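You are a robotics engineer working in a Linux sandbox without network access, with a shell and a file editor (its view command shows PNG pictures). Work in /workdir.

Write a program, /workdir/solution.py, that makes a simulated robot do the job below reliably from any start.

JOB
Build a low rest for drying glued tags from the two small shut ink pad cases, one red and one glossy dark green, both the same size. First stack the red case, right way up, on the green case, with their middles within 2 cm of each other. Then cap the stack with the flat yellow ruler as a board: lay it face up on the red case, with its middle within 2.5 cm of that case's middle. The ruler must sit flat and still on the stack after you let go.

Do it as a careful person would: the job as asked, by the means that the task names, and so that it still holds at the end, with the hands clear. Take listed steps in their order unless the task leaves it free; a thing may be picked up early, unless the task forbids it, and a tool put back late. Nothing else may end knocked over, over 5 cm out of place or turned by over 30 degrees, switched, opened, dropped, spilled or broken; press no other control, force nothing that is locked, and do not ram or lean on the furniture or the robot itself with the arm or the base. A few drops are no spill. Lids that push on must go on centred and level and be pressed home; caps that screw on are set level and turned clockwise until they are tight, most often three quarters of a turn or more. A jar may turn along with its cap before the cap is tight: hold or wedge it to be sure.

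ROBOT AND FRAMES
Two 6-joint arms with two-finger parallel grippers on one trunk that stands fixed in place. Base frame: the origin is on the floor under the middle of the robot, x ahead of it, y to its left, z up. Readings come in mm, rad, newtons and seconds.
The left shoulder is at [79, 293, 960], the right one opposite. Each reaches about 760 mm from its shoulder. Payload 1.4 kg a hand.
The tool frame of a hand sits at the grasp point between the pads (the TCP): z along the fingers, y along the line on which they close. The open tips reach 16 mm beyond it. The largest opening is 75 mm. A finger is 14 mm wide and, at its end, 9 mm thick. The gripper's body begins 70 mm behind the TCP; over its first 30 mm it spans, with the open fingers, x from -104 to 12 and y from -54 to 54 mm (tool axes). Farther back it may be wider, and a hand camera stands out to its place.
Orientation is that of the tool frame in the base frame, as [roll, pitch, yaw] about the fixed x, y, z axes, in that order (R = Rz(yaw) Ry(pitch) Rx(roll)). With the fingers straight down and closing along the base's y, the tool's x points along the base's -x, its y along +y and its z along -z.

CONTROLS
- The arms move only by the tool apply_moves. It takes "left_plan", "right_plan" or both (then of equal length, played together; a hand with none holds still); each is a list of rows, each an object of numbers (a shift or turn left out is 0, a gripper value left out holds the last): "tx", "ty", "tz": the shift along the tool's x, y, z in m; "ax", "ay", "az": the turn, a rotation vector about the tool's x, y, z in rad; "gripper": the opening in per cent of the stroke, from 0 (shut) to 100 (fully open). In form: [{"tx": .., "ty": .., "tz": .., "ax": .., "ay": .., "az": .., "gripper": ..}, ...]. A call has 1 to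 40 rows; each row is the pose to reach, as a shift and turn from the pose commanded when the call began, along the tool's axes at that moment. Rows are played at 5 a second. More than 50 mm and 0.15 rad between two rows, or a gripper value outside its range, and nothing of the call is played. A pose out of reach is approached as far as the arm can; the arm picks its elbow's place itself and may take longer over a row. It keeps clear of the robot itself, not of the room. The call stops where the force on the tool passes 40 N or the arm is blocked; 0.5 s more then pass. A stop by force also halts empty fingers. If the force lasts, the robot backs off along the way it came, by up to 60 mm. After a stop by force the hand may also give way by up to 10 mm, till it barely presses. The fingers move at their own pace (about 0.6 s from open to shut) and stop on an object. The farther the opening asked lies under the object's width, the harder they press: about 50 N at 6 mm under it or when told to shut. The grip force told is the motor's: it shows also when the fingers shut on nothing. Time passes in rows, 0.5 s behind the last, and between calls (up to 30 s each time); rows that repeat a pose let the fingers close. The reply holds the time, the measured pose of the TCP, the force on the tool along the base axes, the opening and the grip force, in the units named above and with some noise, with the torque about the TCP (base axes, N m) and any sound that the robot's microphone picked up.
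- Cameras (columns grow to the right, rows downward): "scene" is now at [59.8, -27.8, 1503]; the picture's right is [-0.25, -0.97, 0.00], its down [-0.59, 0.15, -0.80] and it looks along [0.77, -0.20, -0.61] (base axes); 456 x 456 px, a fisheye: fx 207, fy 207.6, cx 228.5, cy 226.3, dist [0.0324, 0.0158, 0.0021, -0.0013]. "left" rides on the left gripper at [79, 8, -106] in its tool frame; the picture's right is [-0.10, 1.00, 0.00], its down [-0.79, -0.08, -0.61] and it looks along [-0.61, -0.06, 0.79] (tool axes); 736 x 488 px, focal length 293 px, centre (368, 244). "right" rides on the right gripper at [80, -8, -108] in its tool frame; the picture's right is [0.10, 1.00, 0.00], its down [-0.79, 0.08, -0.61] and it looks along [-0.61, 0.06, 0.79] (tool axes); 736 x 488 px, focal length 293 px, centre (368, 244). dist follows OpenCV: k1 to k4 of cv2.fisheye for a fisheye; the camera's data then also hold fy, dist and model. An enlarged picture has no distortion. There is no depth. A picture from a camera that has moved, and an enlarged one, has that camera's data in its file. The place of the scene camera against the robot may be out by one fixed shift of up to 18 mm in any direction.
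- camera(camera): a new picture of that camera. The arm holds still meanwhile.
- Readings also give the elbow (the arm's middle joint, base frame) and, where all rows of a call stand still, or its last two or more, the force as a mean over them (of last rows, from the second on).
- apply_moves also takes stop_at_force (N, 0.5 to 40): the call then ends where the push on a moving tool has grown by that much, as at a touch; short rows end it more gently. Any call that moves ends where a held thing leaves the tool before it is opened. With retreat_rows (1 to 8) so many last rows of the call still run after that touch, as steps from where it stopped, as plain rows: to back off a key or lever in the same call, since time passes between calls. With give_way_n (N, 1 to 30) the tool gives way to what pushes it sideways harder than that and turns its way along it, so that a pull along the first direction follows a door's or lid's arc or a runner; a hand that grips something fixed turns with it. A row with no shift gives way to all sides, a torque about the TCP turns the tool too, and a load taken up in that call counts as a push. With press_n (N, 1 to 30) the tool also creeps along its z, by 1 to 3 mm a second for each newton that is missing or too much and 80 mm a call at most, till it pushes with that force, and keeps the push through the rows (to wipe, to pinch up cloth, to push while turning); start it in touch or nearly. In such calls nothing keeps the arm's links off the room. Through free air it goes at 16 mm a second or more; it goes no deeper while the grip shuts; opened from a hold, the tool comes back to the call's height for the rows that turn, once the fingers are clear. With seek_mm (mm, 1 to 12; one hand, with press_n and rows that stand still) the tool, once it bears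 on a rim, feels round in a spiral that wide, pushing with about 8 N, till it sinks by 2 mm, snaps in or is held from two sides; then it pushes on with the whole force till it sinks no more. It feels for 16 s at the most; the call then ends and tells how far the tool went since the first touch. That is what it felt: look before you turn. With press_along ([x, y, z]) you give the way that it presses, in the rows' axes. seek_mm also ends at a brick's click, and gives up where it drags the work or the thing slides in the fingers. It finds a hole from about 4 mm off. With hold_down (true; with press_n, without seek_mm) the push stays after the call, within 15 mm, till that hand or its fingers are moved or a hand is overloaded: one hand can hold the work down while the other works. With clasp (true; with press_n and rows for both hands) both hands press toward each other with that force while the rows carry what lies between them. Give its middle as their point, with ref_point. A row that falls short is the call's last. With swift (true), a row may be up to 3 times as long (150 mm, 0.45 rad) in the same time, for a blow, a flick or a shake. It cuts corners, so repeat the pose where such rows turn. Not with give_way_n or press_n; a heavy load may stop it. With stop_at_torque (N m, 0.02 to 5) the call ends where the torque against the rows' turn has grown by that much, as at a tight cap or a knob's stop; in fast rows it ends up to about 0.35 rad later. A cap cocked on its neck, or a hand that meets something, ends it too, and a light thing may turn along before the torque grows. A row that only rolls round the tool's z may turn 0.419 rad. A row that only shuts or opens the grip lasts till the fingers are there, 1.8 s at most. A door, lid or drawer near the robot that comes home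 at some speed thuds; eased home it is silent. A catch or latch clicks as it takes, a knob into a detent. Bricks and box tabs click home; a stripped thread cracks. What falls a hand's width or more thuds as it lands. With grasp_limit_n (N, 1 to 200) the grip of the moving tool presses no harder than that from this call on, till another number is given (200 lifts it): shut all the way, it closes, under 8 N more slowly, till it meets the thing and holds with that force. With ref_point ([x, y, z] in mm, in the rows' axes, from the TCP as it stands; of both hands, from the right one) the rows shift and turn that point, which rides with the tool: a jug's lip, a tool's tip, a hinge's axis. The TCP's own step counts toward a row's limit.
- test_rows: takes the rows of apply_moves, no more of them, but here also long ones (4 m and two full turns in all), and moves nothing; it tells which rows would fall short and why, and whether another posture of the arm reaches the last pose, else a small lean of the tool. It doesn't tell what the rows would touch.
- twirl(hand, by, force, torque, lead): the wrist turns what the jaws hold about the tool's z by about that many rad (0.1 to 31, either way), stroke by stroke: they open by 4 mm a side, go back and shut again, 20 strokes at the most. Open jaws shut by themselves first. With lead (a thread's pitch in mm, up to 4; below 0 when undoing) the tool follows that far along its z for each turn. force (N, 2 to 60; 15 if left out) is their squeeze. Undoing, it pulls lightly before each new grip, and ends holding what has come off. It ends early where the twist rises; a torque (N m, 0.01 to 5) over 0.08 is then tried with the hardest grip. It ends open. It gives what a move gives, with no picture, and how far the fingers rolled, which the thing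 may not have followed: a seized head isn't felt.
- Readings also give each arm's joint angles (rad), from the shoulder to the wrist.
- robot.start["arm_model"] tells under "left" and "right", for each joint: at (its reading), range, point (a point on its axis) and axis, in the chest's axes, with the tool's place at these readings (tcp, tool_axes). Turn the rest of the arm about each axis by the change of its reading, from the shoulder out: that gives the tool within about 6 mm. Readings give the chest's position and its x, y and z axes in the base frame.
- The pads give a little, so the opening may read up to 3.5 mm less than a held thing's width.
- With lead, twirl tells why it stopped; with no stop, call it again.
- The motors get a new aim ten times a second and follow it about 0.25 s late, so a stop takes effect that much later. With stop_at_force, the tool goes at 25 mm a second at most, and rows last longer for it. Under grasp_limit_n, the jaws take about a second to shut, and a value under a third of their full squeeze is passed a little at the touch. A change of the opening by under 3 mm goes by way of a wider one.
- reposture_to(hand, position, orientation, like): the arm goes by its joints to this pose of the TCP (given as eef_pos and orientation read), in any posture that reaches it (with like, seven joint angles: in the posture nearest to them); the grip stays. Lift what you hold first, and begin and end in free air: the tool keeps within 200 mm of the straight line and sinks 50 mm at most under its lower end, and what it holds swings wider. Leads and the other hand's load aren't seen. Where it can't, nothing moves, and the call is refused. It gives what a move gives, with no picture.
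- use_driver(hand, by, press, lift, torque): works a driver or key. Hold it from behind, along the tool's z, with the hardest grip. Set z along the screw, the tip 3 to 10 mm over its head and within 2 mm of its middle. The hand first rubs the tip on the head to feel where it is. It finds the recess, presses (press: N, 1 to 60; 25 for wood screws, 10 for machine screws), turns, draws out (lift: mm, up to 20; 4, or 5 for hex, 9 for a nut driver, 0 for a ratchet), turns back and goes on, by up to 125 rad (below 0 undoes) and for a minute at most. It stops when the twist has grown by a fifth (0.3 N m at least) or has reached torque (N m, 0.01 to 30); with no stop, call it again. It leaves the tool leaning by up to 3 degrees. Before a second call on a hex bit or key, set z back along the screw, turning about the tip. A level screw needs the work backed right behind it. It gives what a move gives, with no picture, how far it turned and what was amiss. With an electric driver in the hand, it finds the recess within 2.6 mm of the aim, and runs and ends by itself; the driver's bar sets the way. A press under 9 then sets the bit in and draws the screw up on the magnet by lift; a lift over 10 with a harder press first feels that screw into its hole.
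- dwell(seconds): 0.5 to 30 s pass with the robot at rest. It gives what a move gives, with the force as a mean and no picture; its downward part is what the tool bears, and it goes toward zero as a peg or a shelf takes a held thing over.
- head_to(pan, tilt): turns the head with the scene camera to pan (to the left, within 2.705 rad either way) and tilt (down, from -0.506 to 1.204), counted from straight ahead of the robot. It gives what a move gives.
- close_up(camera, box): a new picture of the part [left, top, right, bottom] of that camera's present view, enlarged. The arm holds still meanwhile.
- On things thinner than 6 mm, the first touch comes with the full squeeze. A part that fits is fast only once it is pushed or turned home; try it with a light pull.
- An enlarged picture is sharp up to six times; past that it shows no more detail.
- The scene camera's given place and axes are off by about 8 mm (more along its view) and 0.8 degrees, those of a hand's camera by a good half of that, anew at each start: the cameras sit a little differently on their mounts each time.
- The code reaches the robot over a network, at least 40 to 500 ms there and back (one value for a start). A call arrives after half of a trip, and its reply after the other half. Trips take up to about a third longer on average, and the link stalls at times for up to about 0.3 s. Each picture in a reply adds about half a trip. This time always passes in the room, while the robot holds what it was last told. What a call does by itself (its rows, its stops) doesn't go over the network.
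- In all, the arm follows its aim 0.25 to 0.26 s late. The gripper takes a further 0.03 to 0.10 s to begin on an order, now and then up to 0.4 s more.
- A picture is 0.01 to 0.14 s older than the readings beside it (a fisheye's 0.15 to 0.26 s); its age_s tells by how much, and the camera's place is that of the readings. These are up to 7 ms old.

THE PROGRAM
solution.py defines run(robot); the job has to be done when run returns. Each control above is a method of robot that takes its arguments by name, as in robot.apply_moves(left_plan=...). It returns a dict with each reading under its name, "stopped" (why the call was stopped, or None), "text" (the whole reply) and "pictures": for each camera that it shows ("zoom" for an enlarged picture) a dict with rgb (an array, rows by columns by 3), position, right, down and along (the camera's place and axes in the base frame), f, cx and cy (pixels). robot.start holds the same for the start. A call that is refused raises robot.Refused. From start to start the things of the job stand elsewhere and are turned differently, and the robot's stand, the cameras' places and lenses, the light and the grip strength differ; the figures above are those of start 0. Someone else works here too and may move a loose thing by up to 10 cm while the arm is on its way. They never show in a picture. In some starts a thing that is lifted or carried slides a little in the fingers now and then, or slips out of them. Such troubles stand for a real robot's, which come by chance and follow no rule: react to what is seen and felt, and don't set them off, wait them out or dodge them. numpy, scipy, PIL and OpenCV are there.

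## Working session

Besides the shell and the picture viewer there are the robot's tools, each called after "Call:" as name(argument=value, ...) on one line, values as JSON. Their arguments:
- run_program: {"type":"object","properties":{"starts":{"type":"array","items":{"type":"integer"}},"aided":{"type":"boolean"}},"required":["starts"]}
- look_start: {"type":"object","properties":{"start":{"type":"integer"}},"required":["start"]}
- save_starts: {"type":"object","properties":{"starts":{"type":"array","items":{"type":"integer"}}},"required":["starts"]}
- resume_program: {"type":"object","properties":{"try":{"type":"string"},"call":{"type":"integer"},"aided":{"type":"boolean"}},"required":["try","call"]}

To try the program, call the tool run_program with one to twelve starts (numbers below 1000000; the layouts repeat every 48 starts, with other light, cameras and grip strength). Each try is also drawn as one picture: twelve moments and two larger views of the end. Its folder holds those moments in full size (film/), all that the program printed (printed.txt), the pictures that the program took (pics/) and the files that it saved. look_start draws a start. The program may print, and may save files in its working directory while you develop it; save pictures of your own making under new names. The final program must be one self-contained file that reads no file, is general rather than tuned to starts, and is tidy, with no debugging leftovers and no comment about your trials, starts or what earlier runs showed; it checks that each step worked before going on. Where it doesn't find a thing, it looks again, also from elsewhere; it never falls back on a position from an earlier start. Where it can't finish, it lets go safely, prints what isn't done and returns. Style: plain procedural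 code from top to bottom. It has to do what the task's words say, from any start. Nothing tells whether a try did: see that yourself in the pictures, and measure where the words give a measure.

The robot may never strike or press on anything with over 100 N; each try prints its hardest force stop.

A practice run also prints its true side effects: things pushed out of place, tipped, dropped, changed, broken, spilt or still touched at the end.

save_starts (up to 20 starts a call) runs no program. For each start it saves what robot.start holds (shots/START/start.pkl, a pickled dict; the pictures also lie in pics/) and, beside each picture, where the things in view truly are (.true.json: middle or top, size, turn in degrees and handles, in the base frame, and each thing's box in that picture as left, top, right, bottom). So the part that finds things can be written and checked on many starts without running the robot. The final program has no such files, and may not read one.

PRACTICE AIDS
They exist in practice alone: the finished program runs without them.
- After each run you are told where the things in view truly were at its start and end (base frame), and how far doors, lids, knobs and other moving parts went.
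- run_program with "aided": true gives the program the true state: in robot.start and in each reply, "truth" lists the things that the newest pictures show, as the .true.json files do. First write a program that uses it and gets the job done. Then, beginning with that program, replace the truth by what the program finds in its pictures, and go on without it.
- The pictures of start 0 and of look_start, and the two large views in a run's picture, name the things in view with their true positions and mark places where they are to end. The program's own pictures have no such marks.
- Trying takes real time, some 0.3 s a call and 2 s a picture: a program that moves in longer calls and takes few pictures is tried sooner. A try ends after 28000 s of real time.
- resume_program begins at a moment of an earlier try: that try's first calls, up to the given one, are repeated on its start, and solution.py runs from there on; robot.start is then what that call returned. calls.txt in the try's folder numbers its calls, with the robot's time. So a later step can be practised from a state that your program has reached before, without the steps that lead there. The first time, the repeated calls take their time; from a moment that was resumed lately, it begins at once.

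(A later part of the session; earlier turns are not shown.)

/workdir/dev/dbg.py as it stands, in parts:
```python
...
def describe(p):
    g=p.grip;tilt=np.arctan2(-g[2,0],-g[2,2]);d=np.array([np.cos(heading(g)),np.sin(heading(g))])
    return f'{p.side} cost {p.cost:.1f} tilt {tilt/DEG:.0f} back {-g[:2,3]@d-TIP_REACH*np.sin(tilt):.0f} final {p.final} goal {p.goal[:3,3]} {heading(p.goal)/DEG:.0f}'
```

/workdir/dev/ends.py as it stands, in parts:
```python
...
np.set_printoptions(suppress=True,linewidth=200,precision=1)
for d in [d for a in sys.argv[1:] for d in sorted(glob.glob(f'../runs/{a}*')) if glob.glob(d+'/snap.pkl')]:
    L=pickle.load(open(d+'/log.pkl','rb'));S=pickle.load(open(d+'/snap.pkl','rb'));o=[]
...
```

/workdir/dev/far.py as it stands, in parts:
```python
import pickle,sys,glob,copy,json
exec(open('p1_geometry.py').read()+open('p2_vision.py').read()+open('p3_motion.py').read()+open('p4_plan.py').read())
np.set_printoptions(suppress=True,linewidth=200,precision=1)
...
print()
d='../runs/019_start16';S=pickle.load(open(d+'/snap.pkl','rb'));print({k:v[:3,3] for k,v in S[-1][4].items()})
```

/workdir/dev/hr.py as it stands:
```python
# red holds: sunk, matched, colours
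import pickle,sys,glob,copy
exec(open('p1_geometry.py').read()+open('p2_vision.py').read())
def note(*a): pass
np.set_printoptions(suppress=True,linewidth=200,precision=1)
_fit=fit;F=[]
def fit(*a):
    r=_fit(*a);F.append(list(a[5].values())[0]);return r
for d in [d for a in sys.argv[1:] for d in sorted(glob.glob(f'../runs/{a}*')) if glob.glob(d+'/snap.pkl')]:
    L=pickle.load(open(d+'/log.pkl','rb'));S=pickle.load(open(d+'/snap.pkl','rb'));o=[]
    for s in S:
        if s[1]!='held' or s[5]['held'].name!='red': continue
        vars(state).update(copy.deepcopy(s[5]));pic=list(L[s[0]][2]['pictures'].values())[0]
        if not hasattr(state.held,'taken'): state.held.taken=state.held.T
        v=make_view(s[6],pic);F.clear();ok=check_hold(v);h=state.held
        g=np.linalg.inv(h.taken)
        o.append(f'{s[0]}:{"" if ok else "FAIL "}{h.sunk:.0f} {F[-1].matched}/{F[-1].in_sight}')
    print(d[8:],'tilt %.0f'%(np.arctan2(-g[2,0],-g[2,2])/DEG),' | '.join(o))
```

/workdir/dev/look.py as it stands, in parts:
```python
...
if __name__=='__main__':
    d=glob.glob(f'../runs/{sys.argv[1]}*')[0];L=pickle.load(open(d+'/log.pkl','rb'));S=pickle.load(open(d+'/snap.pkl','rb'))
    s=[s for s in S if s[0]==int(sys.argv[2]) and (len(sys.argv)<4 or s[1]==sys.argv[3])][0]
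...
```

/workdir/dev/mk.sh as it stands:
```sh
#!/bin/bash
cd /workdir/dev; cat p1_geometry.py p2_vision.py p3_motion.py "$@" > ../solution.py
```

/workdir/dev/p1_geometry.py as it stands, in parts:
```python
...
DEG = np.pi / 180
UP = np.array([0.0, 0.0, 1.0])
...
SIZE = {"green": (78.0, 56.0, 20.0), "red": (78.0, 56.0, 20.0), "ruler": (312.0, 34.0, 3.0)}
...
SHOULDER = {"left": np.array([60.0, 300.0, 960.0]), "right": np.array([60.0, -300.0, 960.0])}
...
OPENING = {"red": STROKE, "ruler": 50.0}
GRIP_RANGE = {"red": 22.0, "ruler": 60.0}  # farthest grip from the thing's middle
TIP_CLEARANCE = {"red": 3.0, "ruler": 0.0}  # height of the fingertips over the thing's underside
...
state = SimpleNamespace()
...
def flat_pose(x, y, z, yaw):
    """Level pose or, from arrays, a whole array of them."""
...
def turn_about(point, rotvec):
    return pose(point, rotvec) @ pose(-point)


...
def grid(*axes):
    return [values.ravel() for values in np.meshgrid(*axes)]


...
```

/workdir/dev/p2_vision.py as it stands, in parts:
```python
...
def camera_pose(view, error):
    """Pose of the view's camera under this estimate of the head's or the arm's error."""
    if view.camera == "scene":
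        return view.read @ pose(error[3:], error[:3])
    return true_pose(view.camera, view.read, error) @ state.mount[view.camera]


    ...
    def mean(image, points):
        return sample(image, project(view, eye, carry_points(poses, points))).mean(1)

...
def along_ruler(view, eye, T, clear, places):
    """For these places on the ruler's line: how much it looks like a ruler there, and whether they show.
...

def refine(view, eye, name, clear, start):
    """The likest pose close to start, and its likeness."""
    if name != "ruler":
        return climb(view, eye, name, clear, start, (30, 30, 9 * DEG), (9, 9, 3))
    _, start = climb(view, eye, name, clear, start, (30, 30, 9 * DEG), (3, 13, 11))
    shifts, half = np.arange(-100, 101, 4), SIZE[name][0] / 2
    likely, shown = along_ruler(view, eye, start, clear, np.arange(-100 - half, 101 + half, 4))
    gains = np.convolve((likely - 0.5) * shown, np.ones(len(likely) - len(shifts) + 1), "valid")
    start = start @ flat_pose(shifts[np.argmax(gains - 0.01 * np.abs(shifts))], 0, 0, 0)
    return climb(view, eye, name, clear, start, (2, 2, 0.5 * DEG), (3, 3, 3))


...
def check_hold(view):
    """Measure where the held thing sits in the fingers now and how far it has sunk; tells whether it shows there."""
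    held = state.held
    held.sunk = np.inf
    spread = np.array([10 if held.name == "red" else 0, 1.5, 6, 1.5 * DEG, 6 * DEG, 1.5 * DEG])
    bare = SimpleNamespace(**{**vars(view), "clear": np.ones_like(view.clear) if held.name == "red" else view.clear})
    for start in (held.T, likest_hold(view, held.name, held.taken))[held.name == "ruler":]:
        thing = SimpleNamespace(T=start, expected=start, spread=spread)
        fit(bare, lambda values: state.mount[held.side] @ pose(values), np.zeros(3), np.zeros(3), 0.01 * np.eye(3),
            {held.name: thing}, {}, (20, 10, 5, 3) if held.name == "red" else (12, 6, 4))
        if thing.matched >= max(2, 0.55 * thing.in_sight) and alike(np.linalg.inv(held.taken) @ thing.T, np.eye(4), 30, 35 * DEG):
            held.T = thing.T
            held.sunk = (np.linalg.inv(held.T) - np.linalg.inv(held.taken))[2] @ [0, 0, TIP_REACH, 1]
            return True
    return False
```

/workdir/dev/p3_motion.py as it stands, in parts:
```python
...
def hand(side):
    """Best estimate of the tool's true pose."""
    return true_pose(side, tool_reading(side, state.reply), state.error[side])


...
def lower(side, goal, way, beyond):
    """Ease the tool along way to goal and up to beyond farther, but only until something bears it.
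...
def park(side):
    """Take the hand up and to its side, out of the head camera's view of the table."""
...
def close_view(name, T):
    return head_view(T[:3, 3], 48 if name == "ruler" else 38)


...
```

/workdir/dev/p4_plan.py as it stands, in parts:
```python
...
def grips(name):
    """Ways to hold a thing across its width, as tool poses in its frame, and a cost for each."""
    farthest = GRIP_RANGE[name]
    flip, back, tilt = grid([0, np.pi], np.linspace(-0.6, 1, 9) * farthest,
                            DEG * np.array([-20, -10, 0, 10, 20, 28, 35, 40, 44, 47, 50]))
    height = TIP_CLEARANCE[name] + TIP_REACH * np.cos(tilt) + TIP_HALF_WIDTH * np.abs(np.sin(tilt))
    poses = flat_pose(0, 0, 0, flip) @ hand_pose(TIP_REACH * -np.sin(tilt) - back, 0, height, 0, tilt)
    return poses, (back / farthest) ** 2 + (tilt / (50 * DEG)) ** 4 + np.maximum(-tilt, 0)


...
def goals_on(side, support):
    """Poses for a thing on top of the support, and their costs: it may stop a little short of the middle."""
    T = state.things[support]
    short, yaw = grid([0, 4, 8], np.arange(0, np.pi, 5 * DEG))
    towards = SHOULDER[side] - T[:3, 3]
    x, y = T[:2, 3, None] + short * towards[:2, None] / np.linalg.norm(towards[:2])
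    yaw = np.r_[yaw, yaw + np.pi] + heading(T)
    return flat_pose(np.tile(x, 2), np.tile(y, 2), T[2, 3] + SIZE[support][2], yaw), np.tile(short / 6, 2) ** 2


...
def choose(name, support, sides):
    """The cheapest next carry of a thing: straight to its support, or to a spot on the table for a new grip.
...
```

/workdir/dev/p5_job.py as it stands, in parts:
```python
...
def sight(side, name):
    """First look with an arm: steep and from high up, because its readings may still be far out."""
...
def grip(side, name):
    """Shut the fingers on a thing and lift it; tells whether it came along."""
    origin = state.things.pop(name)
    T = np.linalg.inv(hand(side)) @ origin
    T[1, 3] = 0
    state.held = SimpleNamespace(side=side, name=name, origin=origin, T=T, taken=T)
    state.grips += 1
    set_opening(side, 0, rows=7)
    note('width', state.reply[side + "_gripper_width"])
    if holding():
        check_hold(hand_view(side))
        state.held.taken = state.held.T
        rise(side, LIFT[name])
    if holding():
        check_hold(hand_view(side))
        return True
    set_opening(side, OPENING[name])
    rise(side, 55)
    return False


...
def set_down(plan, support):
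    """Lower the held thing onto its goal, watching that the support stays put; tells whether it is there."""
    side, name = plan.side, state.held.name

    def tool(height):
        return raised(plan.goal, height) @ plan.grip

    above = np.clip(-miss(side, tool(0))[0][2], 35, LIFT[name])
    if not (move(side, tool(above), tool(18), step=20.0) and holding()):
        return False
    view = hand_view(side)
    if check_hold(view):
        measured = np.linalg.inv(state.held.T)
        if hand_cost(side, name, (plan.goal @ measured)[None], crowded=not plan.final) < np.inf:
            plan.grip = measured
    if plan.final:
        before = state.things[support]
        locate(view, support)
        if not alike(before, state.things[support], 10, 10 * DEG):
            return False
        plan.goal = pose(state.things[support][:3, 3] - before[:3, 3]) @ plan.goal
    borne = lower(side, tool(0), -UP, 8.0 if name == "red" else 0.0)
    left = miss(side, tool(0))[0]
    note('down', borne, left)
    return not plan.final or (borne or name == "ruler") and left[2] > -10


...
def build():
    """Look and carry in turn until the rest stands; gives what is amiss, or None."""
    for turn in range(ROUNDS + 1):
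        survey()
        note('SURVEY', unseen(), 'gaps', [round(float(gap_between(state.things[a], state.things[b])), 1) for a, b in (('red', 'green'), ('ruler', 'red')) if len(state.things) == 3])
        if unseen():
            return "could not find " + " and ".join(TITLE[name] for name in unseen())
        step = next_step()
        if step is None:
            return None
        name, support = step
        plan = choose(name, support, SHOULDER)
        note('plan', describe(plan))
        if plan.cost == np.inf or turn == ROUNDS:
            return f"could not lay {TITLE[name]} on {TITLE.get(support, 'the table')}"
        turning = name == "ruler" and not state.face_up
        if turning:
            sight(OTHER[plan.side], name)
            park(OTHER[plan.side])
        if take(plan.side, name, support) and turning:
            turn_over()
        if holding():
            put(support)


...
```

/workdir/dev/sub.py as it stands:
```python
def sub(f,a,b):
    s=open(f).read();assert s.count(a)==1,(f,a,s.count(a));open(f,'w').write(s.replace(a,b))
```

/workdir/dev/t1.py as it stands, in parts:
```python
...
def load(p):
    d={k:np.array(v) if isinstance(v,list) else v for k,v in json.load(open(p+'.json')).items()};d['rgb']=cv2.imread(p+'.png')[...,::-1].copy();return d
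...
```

View /workdir/pics/a.png

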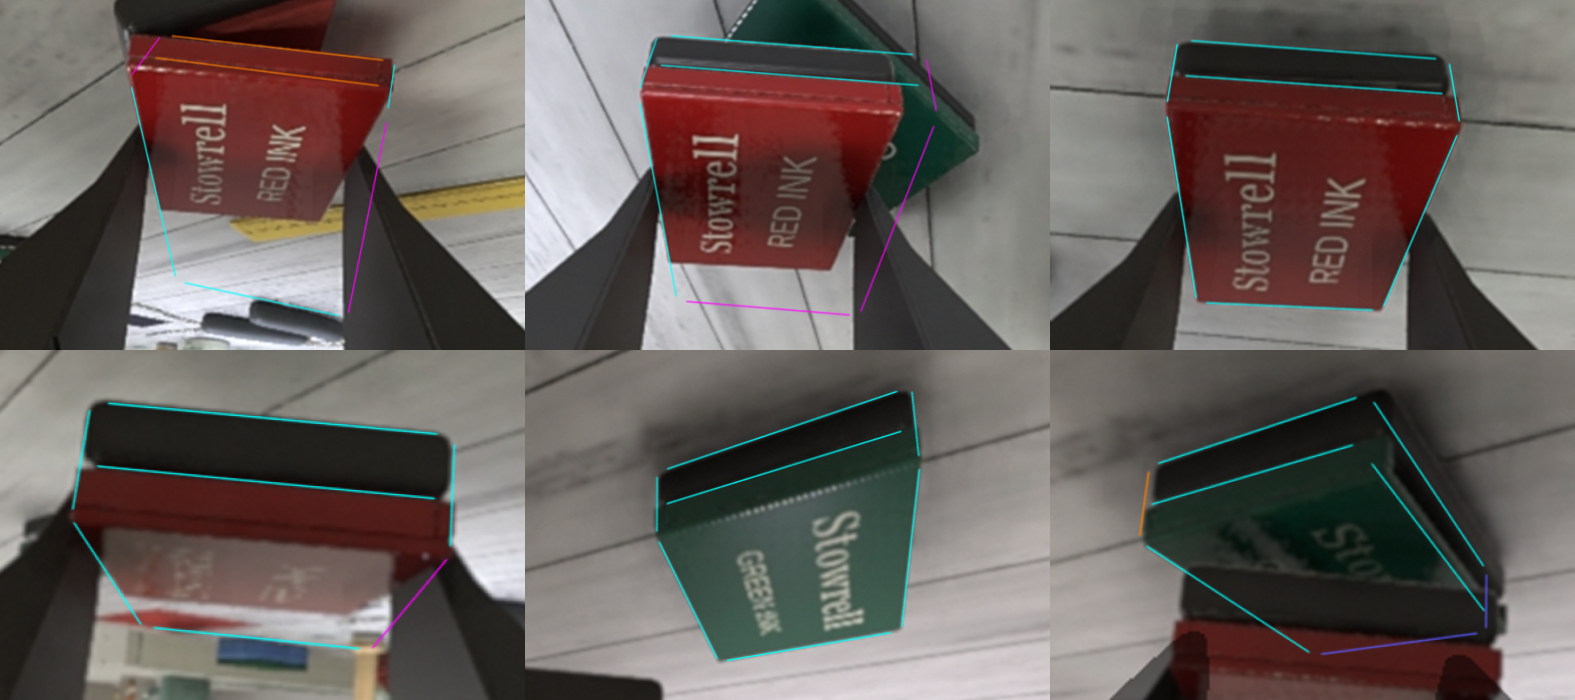

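```bash
cd /workdir/dev; cat > acc.py <<'P'
# believed vs true offset of the held thing from its support (along arm, across, up) at each look while held
import pickle,sys,glob,copy
exec(open('p1_geometry.py').read()+open('p2_vision.py').read())
np.set_printoptions(suppress=True,linewidth=200,precision=0)
for d in [d for a in sys.argv[1:] for d in sorted(glob.glob(f'../runs/{a}*')) if glob.glob(d+'/snap.pkl')]:
    L=pickle.load(open(d+'/log.pkl','rb'));S=pickle.load(open(d+'/snap.pkl','rb'));R={}
    for s in S:
        h=s[5]['held']
        if not h or s[6]=='scene': continue
        sup='green' if h.name=='red' else 'red';T=L[s[0]][2]['truth'];T=T['things'] if isinstance(T,dict) else T
        pads=sorted([t for t in T if t['name']=='ink pad'],key=lambda t:t['centre'][2]);u=[t for t in T if t['name']=='ruler']
        if len(pads)<2 or h.name=='ruler' and not u: continue
        a,b=(pads[1],pads[0]) if h.name=='red' else (u[0],pads[1])
        tr=np.array(a['centre'])-b['centre']-[0,0,20 if h.name=='red' else 13.5]
        be=s[4][h.name][:3,3]-s[4][sup][:3,3]-[0,0,20]
        if np.linalg.norm(tr)>150: continue
        o=s[4][sup][:3,3]-SHOULDER[h.side];F=flat_pose(0,0,0,np.arctan2(o[1],o[0]))[:3,:3].T
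        R[s[0]]=f'{s[0]}{h.name[:2]} {F@(tr-be)}'+(f' true {F@tr}' if tr[2]<4 else '')
    print(d[9:].replace('_start','.'),' '.join(R.values()).replace('. ',' ').replace('.]',']').replace('  ',' ').replace('[ ','['))
P
python acc.py 017 018 019
```

```text
17.0 84re [5 -2 -3] 86re [3 -1 -2] 96re [4 -0 -3] true [8 -1 1] 131ru [2 -1 -2] 133ru [5 -1 -2] 148ru [6 0 -2] true [9 2 0]
17.15 28re [222 -116  -1] true [112 -58 -20] 60re [232 -111  -1] true [117 -55 -20] 65re [-5 -2 -0] 67re [-1 -0 1] 69re [-1 0 2] 82re [-2 -2 2] true [0 -1 3] 120ru [5 1 -6] 122ru [4 1 -4] 133ru [4 0 -5] true [9 0 2]
17.21 134re [1 -2 -3] 136re [1 -0 -2] 146re [1 -2 -3] true [3 -3 1] 210ru [4 -2 -1] 212ru [4 -2 -0] 224ru [3 -2 -2] true [4 -3 0]
17.30 32re [2 -1 0] 34re [3 -1 -1] 45re [2 -0 -2] true [1 -0 0] 131ru [4 -2 -1] 133ru [4 -6 -1] 147ru [4 -7 -2] true [6 -7 0]
17.4 32re [-1 -8 -65] 82re [3 0 -1] 84re [2 -0 -0] 95re [3 -0 -1] true [3 0 1] 132ru [3 0 -2] 134ru [1 1 -1] 144ru [1 2 -1] true [1 2 0]
17.8 33re [1 -1 -3] 35re [2 -0 -3] 45re [3 -1 -2] true [3 -2 2] 134ru [3 -3 1] 136ru [3 -3 0] 146ru [3 -4 0] true [2 -3 0]
18.10 33re [0 0 -2] 35re [9 -3 -4] 47re [8 -3 -5] true [9 -3 0] 91ru [-144  -1  -4] 102ru [-144  -4  -1] true [-145  -3  0]
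18.11 42re [1 -0 -1] 44re [1 1 -1] 56re [1 1 -0] true [3 1 1] 95ru [4 -2 -2] 97ru [4 0 -1] 108ru [4 -1 -1] true [3 -1 0]
18.12 32re [1 -1 -1] 34re [1 -0 -1] 46re [1 -1 -1] true [4 -1 1] 115ru [2 -1 -0] 117ru [2 -1 -1] 127ru [3 -1 -0] true [3 -1 0]
18.13 48re [-0 -1 -0] 50re [0 -0 -1] 61re [0 1 -1] true [3 0 1] 98ru [-2 -2 -0] 100ru [-2 -2 0] 111ru [-3 -3 -1] true [-1 -4 0]
18.14 33re [2 -0 1] 35re [0 0 3] 46re [1 0 3] true [3 -0 3] 85ru [4 1 -3] 87ru [2 1 -3] 104ru [1 1 -2] true [4 1 0]
18.4 62re [0 0 -2] 64re [-1 -0 0] 75re [-0 -2 -1] true [-3 -2 0] 114ru [0 0 -1] 116ru [1 -1 -1] 127ru [-0 0 -0] true [1 0 2]
18.7 27re [188 -222  -0] true [93 -110 -20] 106re [188 -215  -1] true [94 -108 -20] 111re [-1 2 -2] 113re [1 0 -2] 115re [1 1 -1] 125re [0 -1 -0] true [2 -1 2] 163ru [-4 0 -1] 165ru [-4 -1 -1] 172ru [-4 -1 -0] true [-2 -0 0]
18.9 43re [2 -0 -2] 45re [3 0 -2] 57re [-1 1 -3] true [3 1 0] 96ru [4 -1 -4] 98ru [5 1 -2] 107ru [5 1 -1] true [6 -1 0]
19.10 33re [2 1 -2] 35re [8 -4 -5] 47re [7 -2 -4] true [10 -3 1] 86ru [-3 -2 -1] 88ru [-3 -1 -1] 99ru [-3 -2 -1] true [-3 -1 0]
19.16 
19.17 26re [136 -208  -0] true [68 -104 -20] 133re [168 15 -1] true [84  7 -20] 138re [1 0 -2] 140re [0 1 -1] 142re [1 1 -1] 155re [1 -0 -2] true [4 -0 0] 194ru [-2 1 -1] 196ru [-1 -1 -0] 212ru [-2 -0 -2] true [2 1 0]
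19.18 27re [74 -149  -0] true [38 -75 -20] 32re [-1 -0 -2] 34re [-0 -1 0] 36re [-1 -1 -0] 50re [-1 -3 -1] true [2 -3 0] 89ru [-1 -0 -1] 91ru [-2 -0 -1] 105ru [-3 -0 -1] true [-1 0 0]
19.19 32re [-1 -1 -1] 34re [1 -1 -1] 45re [1 -0 0] true [3 -0 1] 147ru [-13 -1 -1] 149ru [-17 -1 -0] 160ru [-16  0 -1] true [-16 -1  0]
19.20 33re [26 -11 -31] 35re [5 10 -17] 131re [-0 -0 -1] 133re [2 1 -2] 144re [2 1 -2] true [4 1 1] 187ru [4 -0 -2] 189ru [5 -3 -2] 200ru [5 -4 -3] true [8 -3 2]
19.22 34re [2 -2 -2] 36re [3 -1 -3] 47re [3 -2 -3] true [5 -2 1] 87ru [2 -2 -0] 89ru [4 -1 0] 100ru [4 -2 -1] true [4 -2 0]
19.23 32re [2 -0 -1] 34re [1 -1 -0] 46re [0 -1 -1] true [3 -1 0] 96ru [2 -1 -0] 98ru [2 -1 -0] 109ru [3 -0 0] true [4 -0 0]
```

```bash
cd /workdir/dev; python - <<'P'
from sub import sub
sub('p1_geometry.py','GRIP_RANGE = {"red": 22.0, "ruler": 60.0}  # farthest grip from the thing\'s middle','GRIP_RANGE = {"red": 22.0, "ruler": 60.0}  # how far from its middle a thing is still well held')
sub('p4_plan.py','''    farthest = GRIP_RANGE[name]
    flip, back, tilt = grid([0, np.pi], np.linspace(-0.6, 1, 9) * farthest,
''','''    flip, back, tilt = grid([0, np.pi], np.linspace(-0.6, 1.4, 11) * GRIP_RANGE[name],
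''')
sub('p4_plan.py','(back / farthest) ** 2','(back / GRIP_RANGE[name]) ** 2')
sub('p4_plan.py','grid([0, 4, 8], np.arange','grid([0, 4, 8, 12], np.arange')
sub('p2_vision.py','''    spread = np.array([10 if held.name == "red" else 0, 1.5, 6, 1.5 * DEG, 6 * DEG, 1.5 * DEG])
''','''    spread = np.array([10, 0, 6, 0, 6 * DEG, 0] if held.name == "red" else [0, 1.5, 6, 1.5 * DEG, 6 * DEG, 1.5 * DEG])
''')
sub('p2_vision.py','thing.matched >= max(2, 0.55 * thing.in_sight) and','thing.matched >= max(2, 0.6 * thing.in_sight) and')
sub('p5_job.py','''    T[1, 3] = 0
''','''    T = turn_about(T[:3, 3], np.cross(T[:3, 1], [0, np.sign(T[1, 1]), 0])) @ T  # the pads square and centre it
    T[1, 3] = 0
''')
sub('p5_job.py','''        plan = choose(name, support, SHOULDER)
        note('plan', describe(plan))
''','''        plan = choose(name, support, SHOULDER)
        if plan.cost == np.inf:  # an arm's reach is known well only once it has looked for itself
            for side in SHOULDER:
                sight(side, name)
                park(side)
            plan = choose(name, support, SHOULDER)
        note('plan', describe(plan))
''')
sub('p2_vision.py','''def refine(view, eye, name, clear, start):''','''def far_end(view, eye, T, sign):
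    """How far beyond its place at T the ruler's end on this side of x lies, or None if it isn't plain to see."""
    beyond = np.arange(-60, 61, 2.0)
    likely, _ = along_ruler(view, eye, T, view.clear, sign * (SIZE["ruler"][0] / 2 + beyond))
    cut = 10 + np.argmax(np.cumsum(likely - 0.5)[10:-10])
    note('NOTE far end', beyond[cut], likely[:cut].mean(), likely[cut + 2:].mean())
    return beyond[cut] + 1 if likely[:cut].mean() > 0.8 and likely[cut + 2:].mean() < 0.2 else None


def refine(view, eye, name, clear, start):''')
sub('p5_job.py','''    borne = lower(side, tool(0), -UP, 8.0 if name == "red" else 0.0)
''','''    if plan.final and name == "ruler":
        T = hand(side) @ state.held.T
        view = close_view(name, T)
        far_end(view, camera_pose(view, state.error["scene"]), T, np.sign(state.held.T[2, 0]))
    borne = lower(side, tool(0), -UP, 8.0 if name == "red" else 0.0)
''')
P
sed -i "s/        if not hasattr(state.held,'taken'): state.held.taken=state.held.T/&\n        h=state.held;al=lambda T:(lambda U:pose((0,-U[1,3],0))@U)(turn_about(T[:3,3],np.cross(T[:3,1],[0,np.sign(T[1,1]),0]))@T);h.T,h.taken=al(h.T),al(h.taken)/" hr.py; OMP_NUM_THREADS=1 python hr.py 017 018 019 | sed 's/-0 /0 /g; s/ | /|/g'
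```

```text
017_start0 tilt 48 27:-1 7/7|32:0 7/7|35:0 7/7|47:FAIL inf 4/7|77:-2 4/4|82:0 4/4|84:1 3/4|86:0 4/4|96:0 4/4
017_start15 tilt 49 28:-1 4/4|60:-3 4/4|65:1 4/4|67:2 4/4|69:2 4/4|82:2 4/4
017_start21 tilt 46 44:-3 5/7|49:0 6/7|52:0 7/7|64:0 7/7|94:-3 4/4|127:-2 4/4|132:-1 4/4|134:-1 4/4|136:-1 4/4|146:-1 4/4
017_start30 tilt 50 25:-1 4/4|30:0 3/4|32:0 4/4|34:0 4/4|45:-1 4/4
017_start4 tilt 48 25:0 4/4|30:FAIL inf 2/4|32:FAIL inf 1/4|34:FAIL inf 1/4|44:FAIL inf 2/4|75:-1 4/4|80:0 3/4|82:0 4/4|84:1 3/4|95:0 4/4
017_start8 tilt 45 26:-2 4/4|31:-1 4/4|33:-1 4/4|35:-1 4/4|45:0 4/4
018_start10 tilt 40 26:-1 7/7|31:0 7/7|33:0 7/7|35:0 7/7|47:0 7/7
018_start11 tilt 40 35:0 7/7|40:0 7/7|42:0 7/7|44:0 7/7|56:0 7/7
018_start12 tilt 40 25:1 7/7|30:1 7/7|32:1 7/7|34:1 7/7|46:1 7/7
018_start13 tilt 40 41:-1 7/7|46:0 7/7|48:0 6/7|50:0 7/7|61:0 6/7
018_start14 tilt 51 26:0 4/4|31:-1 4/4|33:0 4/4|35:0 4/4|46:1 4/4
018_start4 tilt 49 26:-1 4/4|55:0 3/4|60:0 4/4|62:0 4/4|64:1 4/4|75:1 4/4
018_start7 tilt 39 27:-1 7/7|106:FAIL inf 4/7|111:1 5/7|113:4 6/7|115:5 7/7|125:6 6/7
018_start9 tilt 43 36:0 5/7|41:0 6/7|43:-1 4/4|45:-1 4/4|57:1 3/4
019_start10 tilt 40 26:-1 7/7|31:0 7/7|33:0 7/7|35:0 7/7|47:0 7/7
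019_start16 tilt 40 
019_start17 tilt 43 26:-1 7/7|73:0 7/7|104:0 7/7|109:0 7/7|133:-2 4/4|138:0 4/4|140:0 4/4|142:1 4/4|155:1 4/4
019_start18 tilt 20 27:0 7/7|32:0 7/7|34:0 7/7|36:0 7/7|50:0 7/7
019_start19 tilt 35 25:0 7/7|30:0 7/7|32:0 7/7|34:2 7/7|45:2 6/7
019_start20 tilt 28 26:-1 7/7|31:FAIL inf 3/7|33:14 5/7|35:FAIL inf 4/6|43:13 6/7|49:14 7/7|77:-1 7/7|82:FAIL inf 4/7|84:12 5/7|96:12 7/7|124:-1 7/7|129:0 7/7|131:0 7/7|133:0 7/7|144:0 7/7
019_start22 tilt 43 27:0 7/7|32:-3 5/7|34:0 7/7|36:0 7/7|47:0 7/7
019_start23 tilt 40 25:-1 6/7|30:0 7/7|32:0 7/7|34:0 7/7|46:0 6/7
```

```bash
cd /workdir/dev; sed -i 's/T, np.sign(state.held.T\[2, 0\]))/T, -np.sign(state.held.T[0, 0]))/' p5_job.py; ./mk.sh p4_plan.py p5_job.py dbg.py
```

```text
(no output)
```

Call:
run_program(starts=[16,24,25,26,27,28,29,31], aided=true)

```text
start 16: the program ran to its end; ended at 166 s after 106 calls; force stops 0; side effects: none; picture: runs/020_start16/film.png
truly, at the start (base frame, mm): ink pad middle [555.0, -77.0, 768.0], turned 25.0 degrees; ink pad middle [759.0, -141.0, 768.0], turned -128.0 degrees; ruler middle [382.0, 105.0, 761.0], turned -127.0 degrees; black card strip middle [529.0, 282.0, 760.0]; card scrap middle [410.0, 361.0, 760.0], turned -31.0 degrees; patterned paper strip middle [601.0, 245.0, 761.0]; red ink pad lid middle [556.0, -79.0, 778.0], turned to -0.0 degrees (shut 0.0, open 150.0); gift tag middle [301.0, 470.0, 760.0], turned 53.0 degrees; white chenille tie middle [654.0, 393.0, 777.0]; corner rounder lever middle [517.0, 510.0, 809.0], turned to -0.0 degrees (shut 0.0, open 16.0); finished flipbook cover middle [668.0, 394.0, 772.0], turned to -0.0 degrees (shut 0.0, open 160.0); corner rounder middle [506.0, 499.0, 783.0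], turned -45.0 degrees; finished flipbook middle [677.0, 387.0, 768.0], turned -45.0 degrees; finished flipbook flap middle [695.0, 381.0, 770.0], turned to -0.0 degrees (shut -8.0, open 150.0)
truly, at the end (base frame, mm): ink pad middle [762.0, -140.0, 788.0], turned 14.0 degrees; ink pad middle [759.0, -141.0, 768.0], turned -128.0 degrees; ruler middle [765.0, -142.0, 801.0], turned -166.0 degrees; gift tag middle [301.0, 470.0, 760.0], turned 53.0 degrees; gift tag middle [240.0, 523.0, 760.0], turned 40.0 degrees; journal card middle [385.0, 541.0, 760.0], turned -49.0 degrees; card scrap middle [410.0, 361.0, 760.0], turned -31.0 degrees; journal card middle [322.0, 612.0, 760.0], turned -40.0 degrees; gift tag middle [191.0, 587.0, 760.0], turned 57.0 degrees; corner rounder lever middle [517.0, 510.0, 809.0], turned to -0.0 degrees (shut 0.0, open 16.0); corner rounder middle [506.0, 499.0, 783.0], turned -45.0 degrees; journal card middle [247.0, 672.0, 760.0], turned -52.0 degrees; rubber stamp middle [414.0, 682.0, 773.0], turned -50.0 degrees; black card strip middle [529.0, 282.0, 760.0]; patterned paper strip middle [601.0, 245.0, 761.0]; finished flipbook cover middle [668.0, 394.0, 772.0], turned to -0.0 degrees (shut 0.0, open 160.0)
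truly, parts that move: red ink pad lid turns from 0 (shut) to 150 (open) degrees: -0 at the start, -0 to 0.1 on the way, -0 at the end; corner rounder lever turns from 0 (shut) to 16 (open) degrees: -0 at the start, -0 to -0 on the way, -0 at the end; finished flipbook cover turns from 0 (shut) to 160 (open) degrees: -0 at the start, -0 to -0 on the way, -0 at the end; finished flipbook flap turns from -8 (shut) to 150 (open) degrees: -0 at the start, -0 to -0 on the way, -0 at the end; green ink pad lid turns from 0 (shut) to 150 (open) degrees: -0 at the start, -0 to -0 on the way, -0 at the end; corner rounder punch slides from 0 (shut) to 7 (open) mm: -0 at the start, -0 to -0 on the way, -0 at the end; punch pliers handle turns from 0 (shut) to 19 (open) degrees: -0 at the start, -0 to -0 on the way, -0 at the end
The red case lies on the green one, and the ruler on top.

start 24: the program ran to its end; ended at 220 s after 140 calls; force stops 0; side effects: none; picture: runs/020_start24/film.png
truly, at the start (base frame, mm): ink pad middle [548.0, -33.0, 768.0], turned 11.0 degrees; ink pad middle [670.0, 49.0, 768.0], turned -62.0 degrees; ruler middle [412.0, 125.0, 761.0], turned 59.0 degrees; red ink pad lid middle [548.0, -35.0, 778.0], turned to -0.0 degrees (shut 0.0, open 150.0); card scrap middle [445.0, 396.0, 760.0], turned -31.0 degrees; green ink pad lid middle [668.0, 48.0, 778.0], turned to -0.0 degrees (shut 0.0, open 150.0); gift tag middle [336.0, 506.0, 760.0], turned 53.0 degrees
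truly, at the end (base frame, mm): ink pad middle [675.0, 47.0, 788.0], turned -22.0 degrees; ink pad middle [670.0, 49.0, 768.0], turned -62.0 degrees; ruler middle [673.0, 50.0, 801.0], turned -23.0 degrees; gift tag middle [336.0, 506.0, 760.0], turned 53.0 degrees; gift tag middle [276.0, 559.0, 760.0], turned 40.0 degrees; card scrap middle [445.0, 396.0, 760.0], turned -31.0 degrees; gift tag middle [226.0, 622.0, 760.0], turned 57.0 degrees; journal card middle [420.0, 576.0, 760.0], turned -49.0 degrees; journal card middle [357.0, 647.0, 760.0], turned -40.0 degrees; corner rounder lever middle [552.0, 545.0, 809.0], turned to -0.0 degrees (shut 0.0, open 16.0); journal card middle [283.0, 707.0, 760.0], turned -52.0 degrees; corner rounder middle [541.0, 534.0, 783.0], turned -45.0 degrees; rubber stamp middle [449.0, 718.0, 773.0], turned -50.0 degrees
truly, parts that move: red ink pad lid turns from 0 (shut) to 150 (open) degrees: -0 at the start, -0 to 2 on the way, -0 at the end; green ink pad lid turns from 0 (shut) to 150 (open) degrees: -0 at the start, -0 to -0 on the way, -0 at the end; corner rounder lever turns from 0 (shut) to 16 (open) degrees: -0 at the start, -0 to -0 on the way, -0 at the end; punch pliers handle turns from 0 (shut) to 19 (open) degrees: -0 at the start, -0 to -0 on the way, -0 at the end; closure flap turns from 0 (shut) to 178 (open) degrees: 163 at the start, 163 to 163 on the way, 163 at the end; finished flipbook flap turns from -8 (shut) to 150 (open) degrees: -0 at the start, -0 to -0 on the way, -0 at the end; black flipbook cover turns from 0 (shut) to 178 (open) degrees: -0 at the start, -0 to -0 on the way, -0 at the end; finished flipbook cover turns from 0 (shut) to 160 (open) degrees: -0 at the start, -0 to -0 on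 the way, -0 at the end
The red case lies on the green one, and the ruler on top.

start 25: the program ran to its end; ended at 250 s after 165 calls; force stops 0; side effects: none; picture: runs/020_start25/film.png
truly, at the start (base frame, mm): ink pad middle [479.0, -49.0, 768.0], turned 24.0 degrees; ink pad middle [721.0, -111.0, 768.0], turned -53.0 degrees; ruler middle [512.0, 118.0, 761.0], turned -21.0 degrees; card scrap middle [445.0, 325.0, 760.0], turned -31.0 degrees; red ink pad lid middle [480.0, -50.0, 778.0], turned to -0.0 degrees (shut 0.0, open 150.0); black card strip middle [564.0, 246.0, 760.0]; patterned paper strip middle [637.0, 210.0, 761.0]; gift tag middle [336.0, 435.0, 760.0], turned 53.0 degrees; corner rounder lever middle [552.0, 474.0, 809.0], turned to -0.0 degrees (shut 0.0, open 16.0); white chenille tie middle [663.0, 348.0, 763.0]; journal card middle [421.0, 506.0, 760.0], turned -49.0 degrees; corner rounder middle [541.0, 463.0, 783.0], turned -45.0 degrees; white chenille tie middle [690.0, 358.0, 777.0]; finished flipbook cover middle [703.0, 359.0, 772.0], turned to -0.0 degrees (shut 0.0, open 160.0); finished flipbook middle [713.0, 352.0, 768.0], turned -45.0 degrees; finished flipbook flap middle [730.0, 346.0, 770.0], turned to -0.0 degrees (shut -8.0, open 150.0)
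truly, at the end (base frame, mm): ink pad middle [725.0, -111.0, 788.0], turned 17.0 degrees; ink pad middle [721.0, -111.0, 768.0], turned -53.0 degrees; ruler middle [728.0, -113.0, 801.0], turned 17.0 degrees; gift tag middle [336.0, 435.0, 760.0], turned 53.0 degrees; gift tag middle [276.0, 488.0, 760.0], turned 40.0 degrees; gift tag middle [226.0, 552.0, 760.0], turned 57.0 degrees; journal card middle [421.0, 506.0, 760.0], turned -49.0 degrees; journal card middle [357.0, 576.0, 760.0], turned -40.0 degrees; card scrap middle [445.0, 325.0, 760.0], turned -31.0 degrees; journal card middle [283.0, 637.0, 760.0], turned -52.0 degrees; corner rounder lever middle [552.0, 474.0, 809.0], turned to -0.0 degrees (shut 0.0, open 16.0); rubber stamp middle [449.0, 647.0, 773.0], turned -50.0 degrees; rubber stamp middle [502.0, 594.0, 773.0], turned -41.0 degrees; corner rounder middle [541.0, 463.0, 783.0], turned -45.0 degrees; black card strip middle [564.0, 246.0, 760.0]; pencil middle [399.0, 774.0, 764.0], turned 47.0 degrees
truly, parts that move: red ink pad lid turns from 0 (shut) to 150 (open) degrees: -0 at the start, -0 to -0 on the way, -0 at the end; corner rounder lever turns from 0 (shut) to 16 (open) degrees: -0 at the start, -0 to -0 on the way, -0 at the end; finished flipbook cover turns from 0 (shut) to 160 (open) degrees: -0 at the start, -0 to -0 on the way, -0 at the end; finished flipbook flap turns from -8 (shut) to 150 (open) degrees: -0 at the start, -0 to -0 on the way, -0 at the end; green ink pad lid turns from 0 (shut) to 150 (open) degrees: -0 at the start, -0 to -0 on the way, -0 at the end; corner rounder punch slides from 0 (shut) to 7 (open) mm: -0 at the start, -0 to -0 on the way, -0 at the end; punch pliers handle turns from 0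 (shut) to 19 (open) degrees: -0 at the start, -0 to -0 on the way, -0 at the end; white flipbook page turns from 0 (shut) to 125 (open) degrees: -0 at the start, -0 to -0 on the way, -0 at the end
The red case lies on the green one, and the ruler on top.

start 26: the program ran to its end; ended at 166 s after 114 calls; force stops 0; side effects: none; picture: runs/020_start26/film.png
truly, at the start (base frame, mm): ink pad middle [431.0, 25.0, 768.0], turned -117.0 degrees; ink pad middle [651.0, -114.0, 768.0], turned 100.0 degrees; ruler middle [421.0, 134.0, 761.0], turned 48.0 degrees; red ink pad lid middle [429.0, 26.0, 778.0], turned to -0.0 degrees (shut 0.0, open 150.0); card scrap middle [445.0, 396.0, 760.0], turned -31.0 degrees; black card strip middle [564.0, 317.0, 760.0]; patterned paper strip middle [637.0, 280.0, 761.0]; gift tag middle [336.0, 506.0, 760.0], turned 53.0 degrees; green ink pad lid middle [653.0, -113.0, 778.0], turned to -0.0 degrees (shut 0.0, open 150.0); corner rounder lever middle [552.0, 545.0, 809.0], turned to -0.0 degrees (shut 0.0, open 16.0); journal card middle [421.0, 576.0, 760.0], turned -49.0 degrees; corner rounder middle [541.0, 534.0, 783.0], turned -45.0 degrees; white chenille tie middle [690.0, 428.0, 777.0]
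truly, at the end (base frame, mm): ink pad middle [655.0, -115.0, 788.0], turned -165.0 degrees; ink pad middle [651.0, -114.0, 768.0], turned 100.0 degrees; ruler middle [655.0, -115.0, 801.0], turned 15.0 degrees; gift tag middle [336.0, 506.0, 760.0], turned 53.0 degrees; gift tag middle [276.0, 559.0, 760.0], turned 40.0 degrees; card scrap middle [445.0, 396.0, 760.0], turned -31.0 degrees; journal card middle [421.0, 576.0, 760.0], turned -49.0 degrees; gift tag middle [226.0, 622.0, 760.0], turned 57.0 degrees; journal card middle [357.0, 647.0, 760.0], turned -40.0 degrees; corner rounder lever middle [552.0, 545.0, 809.0], turned to -0.0 degrees (shut 0.0, open 16.0); journal card middle [283.0, 707.0, 760.0], turned -52.0 degrees; corner rounder middle [541.0, 534.0, 783.0], turned -45.0 degrees; rubber stamp middle [449.0, 718.0, 773.0], turned -50.0 degrees
truly, parts that move: red ink pad lid turns from 0 (shut) to 150 (open) degrees: -0 at the start, -0 to -0 on the way, -0 at the end; green ink pad lid turns from 0 (shut) to 150 (open) degrees: -0 at the start, -0 to -0 on the way, -0 at the end; corner rounder lever turns from 0 (shut) to 16 (open) degrees: -0 at the start, -0 to -0 on the way, -0 at the end; corner rounder punch slides from 0 (shut) to 7 (open) mm: -0 at the start, -0 to -0 on the way, -0 at the end; punch pliers handle turns from 0 (shut) to 19 (open) degrees: -0 at the start, -0 to -0 on the way, -0 at the end
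The red case lies on the green one, and the ruler on top.

start 27: the program ran to its end; ended at 129 s after 99 calls; force stops 0; side effects: none; picture: runs/020_start27/film.png
truly, at the start (base frame, mm): ink pad middle [453.0, 52.0, 768.0], turned -2.0 degrees; ink pad middle [587.0, -105.0, 768.0], turned 20.0 degrees; ruler middle [383.0, 131.0, 761.0], turned -131.0 degrees; red ink pad lid middle [453.0, 50.0, 778.0], turned to -0.0 degrees (shut 0.0, open 150.0); green ink pad lid middle [588.0, -107.0, 778.0], turned to -0.0 degrees (shut 0.0, open 150.0); black card strip middle [493.0, 317.0, 760.0]; card scrap middle [375.0, 396.0, 760.0], turned -31.0 degrees; patterned paper strip middle [566.0, 280.0, 761.0]; gift tag middle [265.0, 506.0, 760.0], turned 53.0 degrees; white chenille tie middle [593.0, 418.0, 763.0]; corner rounder lever middle [481.0, 545.0, 809.0], turned to -0.0 degrees (shut 0.0, open 16.0); white chenille tie middle [619.0, 428.0, 777.0]; corner rounder middle [470.0, 534.0, 783.0], turned -45.0 degrees; finished flipbook cover middle [633.0, 429.0, 772.0], turned to -0.0 degrees (shut 0.0, open 160.0); finished flipbook middle [642.0, 423.0, 768.0], turned -45.0 degrees; journal card middle [350.0, 576.0, 760.0], turned -49.0 degrees
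truly, at the end (base frame, mm): ink pad middle [591.0, -100.0, 788.0], turned 20.0 degrees; ink pad middle [587.0, -105.0, 768.0], turned 20.0 degrees; ruler middle [589.0, -102.0, 801.0], turned -160.0 degrees; gift tag middle [265.0, 506.0, 760.0], turned 53.0 degrees; card scrap middle [375.0, 396.0, 760.0], turned -31.0 degrees; journal card middle [350.0, 576.0, 760.0], turned -49.0 degrees; gift tag middle [205.0, 559.0, 760.0], turned 40.0 degrees; corner rounder lever middle [481.0, 545.0, 809.0], turned to -0.0 degrees (shut 0.0, open 16.0); corner rounder middle [470.0, 534.0, 783.0], turned -45.0 degrees; journal card middle [286.0, 647.0, 760.0], turned -40.0 degrees; rubber stamp middle [431.0, 665.0, 773.0], turned -41.0 degrees; rubber stamp middle [378.0, 718.0, 773.0], turned -50.0 degrees; journal card middle [212.0, 707.0, 760.0], turned -52.0 degrees; patterned paper strip middle [566.0, 280.0, 761.0]; finished flipbook cover middle [633.0, 429.0, 772.0], turned to -0.0 degrees (shut 0.0, open 160.0); finished flipbook middle [642.0, 423.0, 768.0], turned -45.0 degrees
truly, parts that move: red ink pad lid turns from 0 (shut) to 150 (open) degrees: -0 at the start, -0 to -0 on the way, -0 at the end; green ink pad lid turns from 0 (shut) to 150 (open) degrees: -0 at the start, -0 to -0 on the way, -0 at the end; corner rounder lever turns from 0 (shut) to 16 (open) degrees: -0 at the start, -0 to -0 on the way, -0 at the end; finished flipbook cover turns from 0 (shut) to 160 (open) degrees: -0 at the start, -0 to -0 on the way, -0 at the end; punch pliers handle turns from 0 (shut) to 19 (open) degrees: -0 at the start, -0 to -0 on the way, -0 at the end
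The red case lies on the green one, and the ruler on top.

start 28: the program ran to its end; ended at 119 s after 90 calls; force stops 0; side effects: none; picture: runs/020_start28/film.png
truly, at the start (base frame, mm): ink pad middle [427.0, -73.0, 768.0], turned -74.0 degrees; ink pad middle [650.0, -87.0, 768.0], turned 65.0 degrees; ruler middle [353.0, 142.0, 761.0], turned 171.0 degrees; red ink pad lid middle [425.0, -74.0, 778.0], turned to -0.0 degrees (shut 0.0, open 150.0); card scrap middle [375.0, 325.0, 760.0], turned -31.0 degrees; black card strip middle [493.0, 246.0, 760.0]; patterned paper strip middle [566.0, 210.0, 761.0]; green ink pad lid middle [652.0, -88.0, 778.0], turned to -0.0 degrees (shut 0.0, open 150.0); gift tag middle [265.0, 435.0, 760.0], turned 53.0 degrees
truly, at the end (base frame, mm): ink pad middle [655.0, -85.0, 788.0], turned -160.0 degrees; ink pad middle [650.0, -87.0, 768.0], turned 65.0 degrees; ruler middle [652.0, -87.0, 801.0], turned -159.0 degrees; gift tag middle [265.0, 435.0, 760.0], turned 53.0 degrees; journal card middle [350.0, 506.0, 760.0], turned -49.0 degrees; gift tag middle [205.0, 488.0, 760.0], turned 40.0 degrees; journal card middle [286.0, 576.0, 760.0], turned -40.0 degrees; corner rounder lever middle [481.0, 474.0, 809.0], turned to -0.0 degrees (shut 0.0, open 16.0); card scrap middle [375.0, 325.0, 760.0], turned -31.0 degrees; corner rounder middle [470.0, 463.0, 783.0], turned -45.0 degrees; rubber stamp middle [431.0, 594.0, 773.0], turned -41.0 degrees; journal card middle [212.0, 636.0, 760.0], turned -52.0 degrees; rubber stamp middle [378.0, 647.0, 773.0], turned -50.0 degrees; embosser lever middle [613.0, 606.0, 834.0], turned to -0.0 degrees (shut 0.0, open 28.0); pencil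 middle [328.0, 774.0, 764.0], turned 47.0 degrees; finished flipbook cover middle [633.0, 358.0, 772.0], turned to -0.0 degrees (shut 0.0, open 160.0)
truly, parts that move: red ink pad lid turns from 0 (shut) to 150 (open) degrees: -0 at the start, -0 to -0 on the way, -0 at the end; green ink pad lid turns from 0 (shut) to 150 (open) degrees: -0 at the start, -0 to -0 on the way, -0 at the end; corner rounder lever turns from 0 (shut) to 16 (open) degrees: -0 at the start, -0 to -0 on the way, -0 at the end; corner rounder punch slides from 0 (shut) to 7 (open) mm: -0 at the start, -0 to -0 on the way, -0 at the end; embosser lever turns from 0 (shut) to 28 (open) degrees: -0 at the start, -0 to -0 on the way, -0 at the end; finished flipbook cover turns from 0 (shut) to 160 (open) degrees: -0 at the start, -0 to -0 on the way, -0 at the end; upper embosser die slides from 0 (shut) to 8 (open) mm: -0 at the start, -0 to -0 on the way, -0 at the end; punch pliers handle turns from 0 (shut) to 19 (open) degrees: -0 at the start, -0 to -0 on the way, -0 at the end
The red case lies on the green one, and the ruler on top.

start 29: the program ran to its end; ended at 274 s after 187 calls; force stops 0; side effects: none; picture: runs/020_start29/film.png
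truly, at the start (base frame, mm): ink pad middle [657.0, 47.0, 768.0], turned 166.0 degrees; ink pad middle [641.0, -163.0, 768.0], turned -150.0 degrees; ruler middle [503.0, 88.0, 761.0], turned -115.0 degrees; green ink pad lid middle [640.0, -162.0, 778.0], turned to -0.0 degrees (shut 0.0, open 150.0); card scrap middle [481.0, 361.0, 760.0], turned -31.0 degrees; red ink pad lid middle [657.0, 49.0, 778.0], turned to -0.0 degrees (shut 0.0, open 150.0); black card strip middle [599.0, 282.0, 760.0]; gift tag middle [371.0, 470.0, 760.0], turned 53.0 degrees; patterned paper strip middle [672.0, 245.0, 761.0]
truly, at the end (base frame, mm): ink pad middle [644.0, -164.0, 788.0], turned 16.0 degrees; ink pad middle [642.0, -165.0, 768.0], turned -149.0 degrees; ruler middle [644.0, -165.0, 801.0], turned -168.0 degrees; gift tag middle [311.0, 523.0, 760.0], turned 40.0 degrees; gift tag middle [371.0, 470.0, 760.0], turned 53.0 degrees; gift tag middle [262.0, 587.0, 760.0], turned 57.0 degrees; journal card middle [456.0, 541.0, 760.0], turned -49.0 degrees; journal card middle [392.0, 612.0, 760.0], turned -40.0 degrees; card scrap middle [481.0, 361.0, 760.0], turned -31.0 degrees; journal card middle [318.0, 672.0, 760.0], turned -52.0 degrees; corner rounder lever middle [587.0, 510.0, 809.0], turned to -0.0 degrees (shut 0.0, open 16.0); corner rounder middle [576.0, 499.0, 783.0], turned -45.0 degrees; rubber stamp middle [537.0, 629.0, 773.0], turned -41.0 degrees
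truly, parts that move: green ink pad lid turns from 0 (shut) to 150 (open) degrees: -0 at the start, -0 to -0 on the way, -0 at the end; red ink pad lid turns from 0 (shut) to 150 (open) degrees: -0 at the start, -0 to -0 on the way, -0 at the end; corner rounder lever turns from 0 (shut) to 16 (open) degrees: -0 at the start, -0 to -0 on the way, -0 at the end; corner rounder punch slides from 0 (shut) to 7 (open) mm: -0 at the start, -0 to -0 on the way, -0 at the end; punch pliers handle turns from 0 (shut) to 19 (open) degrees: -0 at the start, -0 to -0 on the way, -0 at the end; finished flipbook cover turns from 0 (shut) to 160 (open) degrees: -0 at the start, -0 to -0 on the way, -0 at the end; finished flipbook flap turns from -8 (shut) to 150 (open) degrees: -0 at the start, -0 to -0 on the way, -0 at the end; closure flap turns from 0 (shut) to 178 (open) degrees: 163 at the start, 163 to 163 on the way, 163 at the end
The red case lies on the green one, and the ruler on top.

start 31: the program ran to its end; ended at 180 s after 146 calls; force stops 0; side effects: none; picture: runs/020_start31/film.png
truly, at the start (base frame, mm): ink pad middle [435.0, -105.0, 768.0], turned -144.0 degrees; ruler middle [342.0, 147.0, 761.0], turned 63.0 degrees; card scrap middle [375.0, 325.0, 760.0], turned -31.0 degrees; black card strip middle [493.0, 246.0, 760.0]; red ink pad lid middle [434.0, -104.0, 778.0], turned to -0.0 degrees (shut 0.0, open 150.0); patterned paper strip middle [566.0, 210.0, 761.0]; gift tag middle [265.0, 435.0, 760.0], turned 53.0 degrees; corner rounder lever middle [481.0, 474.0, 809.0], turned to -0.0 degrees (shut 0.0, open 16.0); gift tag middle [205.0, 488.0, 760.0], turned 40.0 degrees; corner rounder middle [470.0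, 463.0, 783.0], turned -45.0 degrees; journal card middle [350.0, 506.0, 760.0], turned -49.0 degrees
truly, at the end (base frame, mm): ink pad middle [638.0, -110.0, 788.0], turned -158.0 degrees; ink pad middle [634.0, -112.0, 768.0], turned 162.0 degrees; ruler middle [639.0, -109.0, 801.0], turned 18.0 degrees; gift tag middle [265.0, 435.0, 760.0], turned 53.0 degrees; journal card middle [350.0, 506.0, 760.0], turned -49.0 degrees; gift tag middle [205.0, 488.0, 760.0], turned 40.0 degrees; corner rounder lever middle [481.0, 474.0, 809.0], turned to -0.0 degrees (shut 0.0, open 16.0); journal card middle [286.0, 576.0, 760.0], turned -40.0 degrees; card scrap middle [375.0, 325.0, 760.0], turned -31.0 degrees; corner rounder middle [470.0, 463.0, 783.0], turned -45.0 degrees; rubber stamp middle [431.0, 594.0, 773.0], turned -41.0 degrees; rubber stamp middle [378.0, 647.0, 773.0], turned -50.0 degrees; journal card middle [212.0, 636.0, 760.0], turned -52.0 degrees; black card strip middle [493.0, 246.0, 760.0]; embosser lever middle [613.0, 606.0, 834.0], turned to -0.0 degrees (shut 0.0, open 28.0); pencil middle [328.0, 774.0, 764.0], turned 47.0 degrees
truly, parts that move: red ink pad lid turns from 0 (shut) to 150 (open) degrees: -0 at the start, -0 to -0 on the way, -0 at the end; corner rounder lever turns from 0 (shut) to 16 (open) degrees: -0 at the start, -0 to -0 on the way, -0 at the end; embosser lever turns from 0 (shut) to 28 (open) degrees: -0 at the start, -0 to -0 on the way, -0 at the end; upper embosser die slides from 0 (shut) to 8 (open) mm: -0 at the start, -0 to -0 on the way, -0 at the end; finished flipbook cover turns from 0 (shut) to 160 (open) degrees: -0 at the start, -0 to -0 on the way, -0 at the end; green ink pad lid turns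 from 0 (shut) to 150 (open) degrees: -0 at the start, -0 to -0 on the way, -0 at the end; corner rounder punch slides from 0 (shut) to 7 (open) mm: -0 at the start, -0 to -0 on the way, -0 at the end; punch pliers handle turns from 0 (shut) to 19 (open) degrees: -0 at the start, -0 to -0 on the way, -0 at the end
The red case lies on the green one, and the ruler on top.
```

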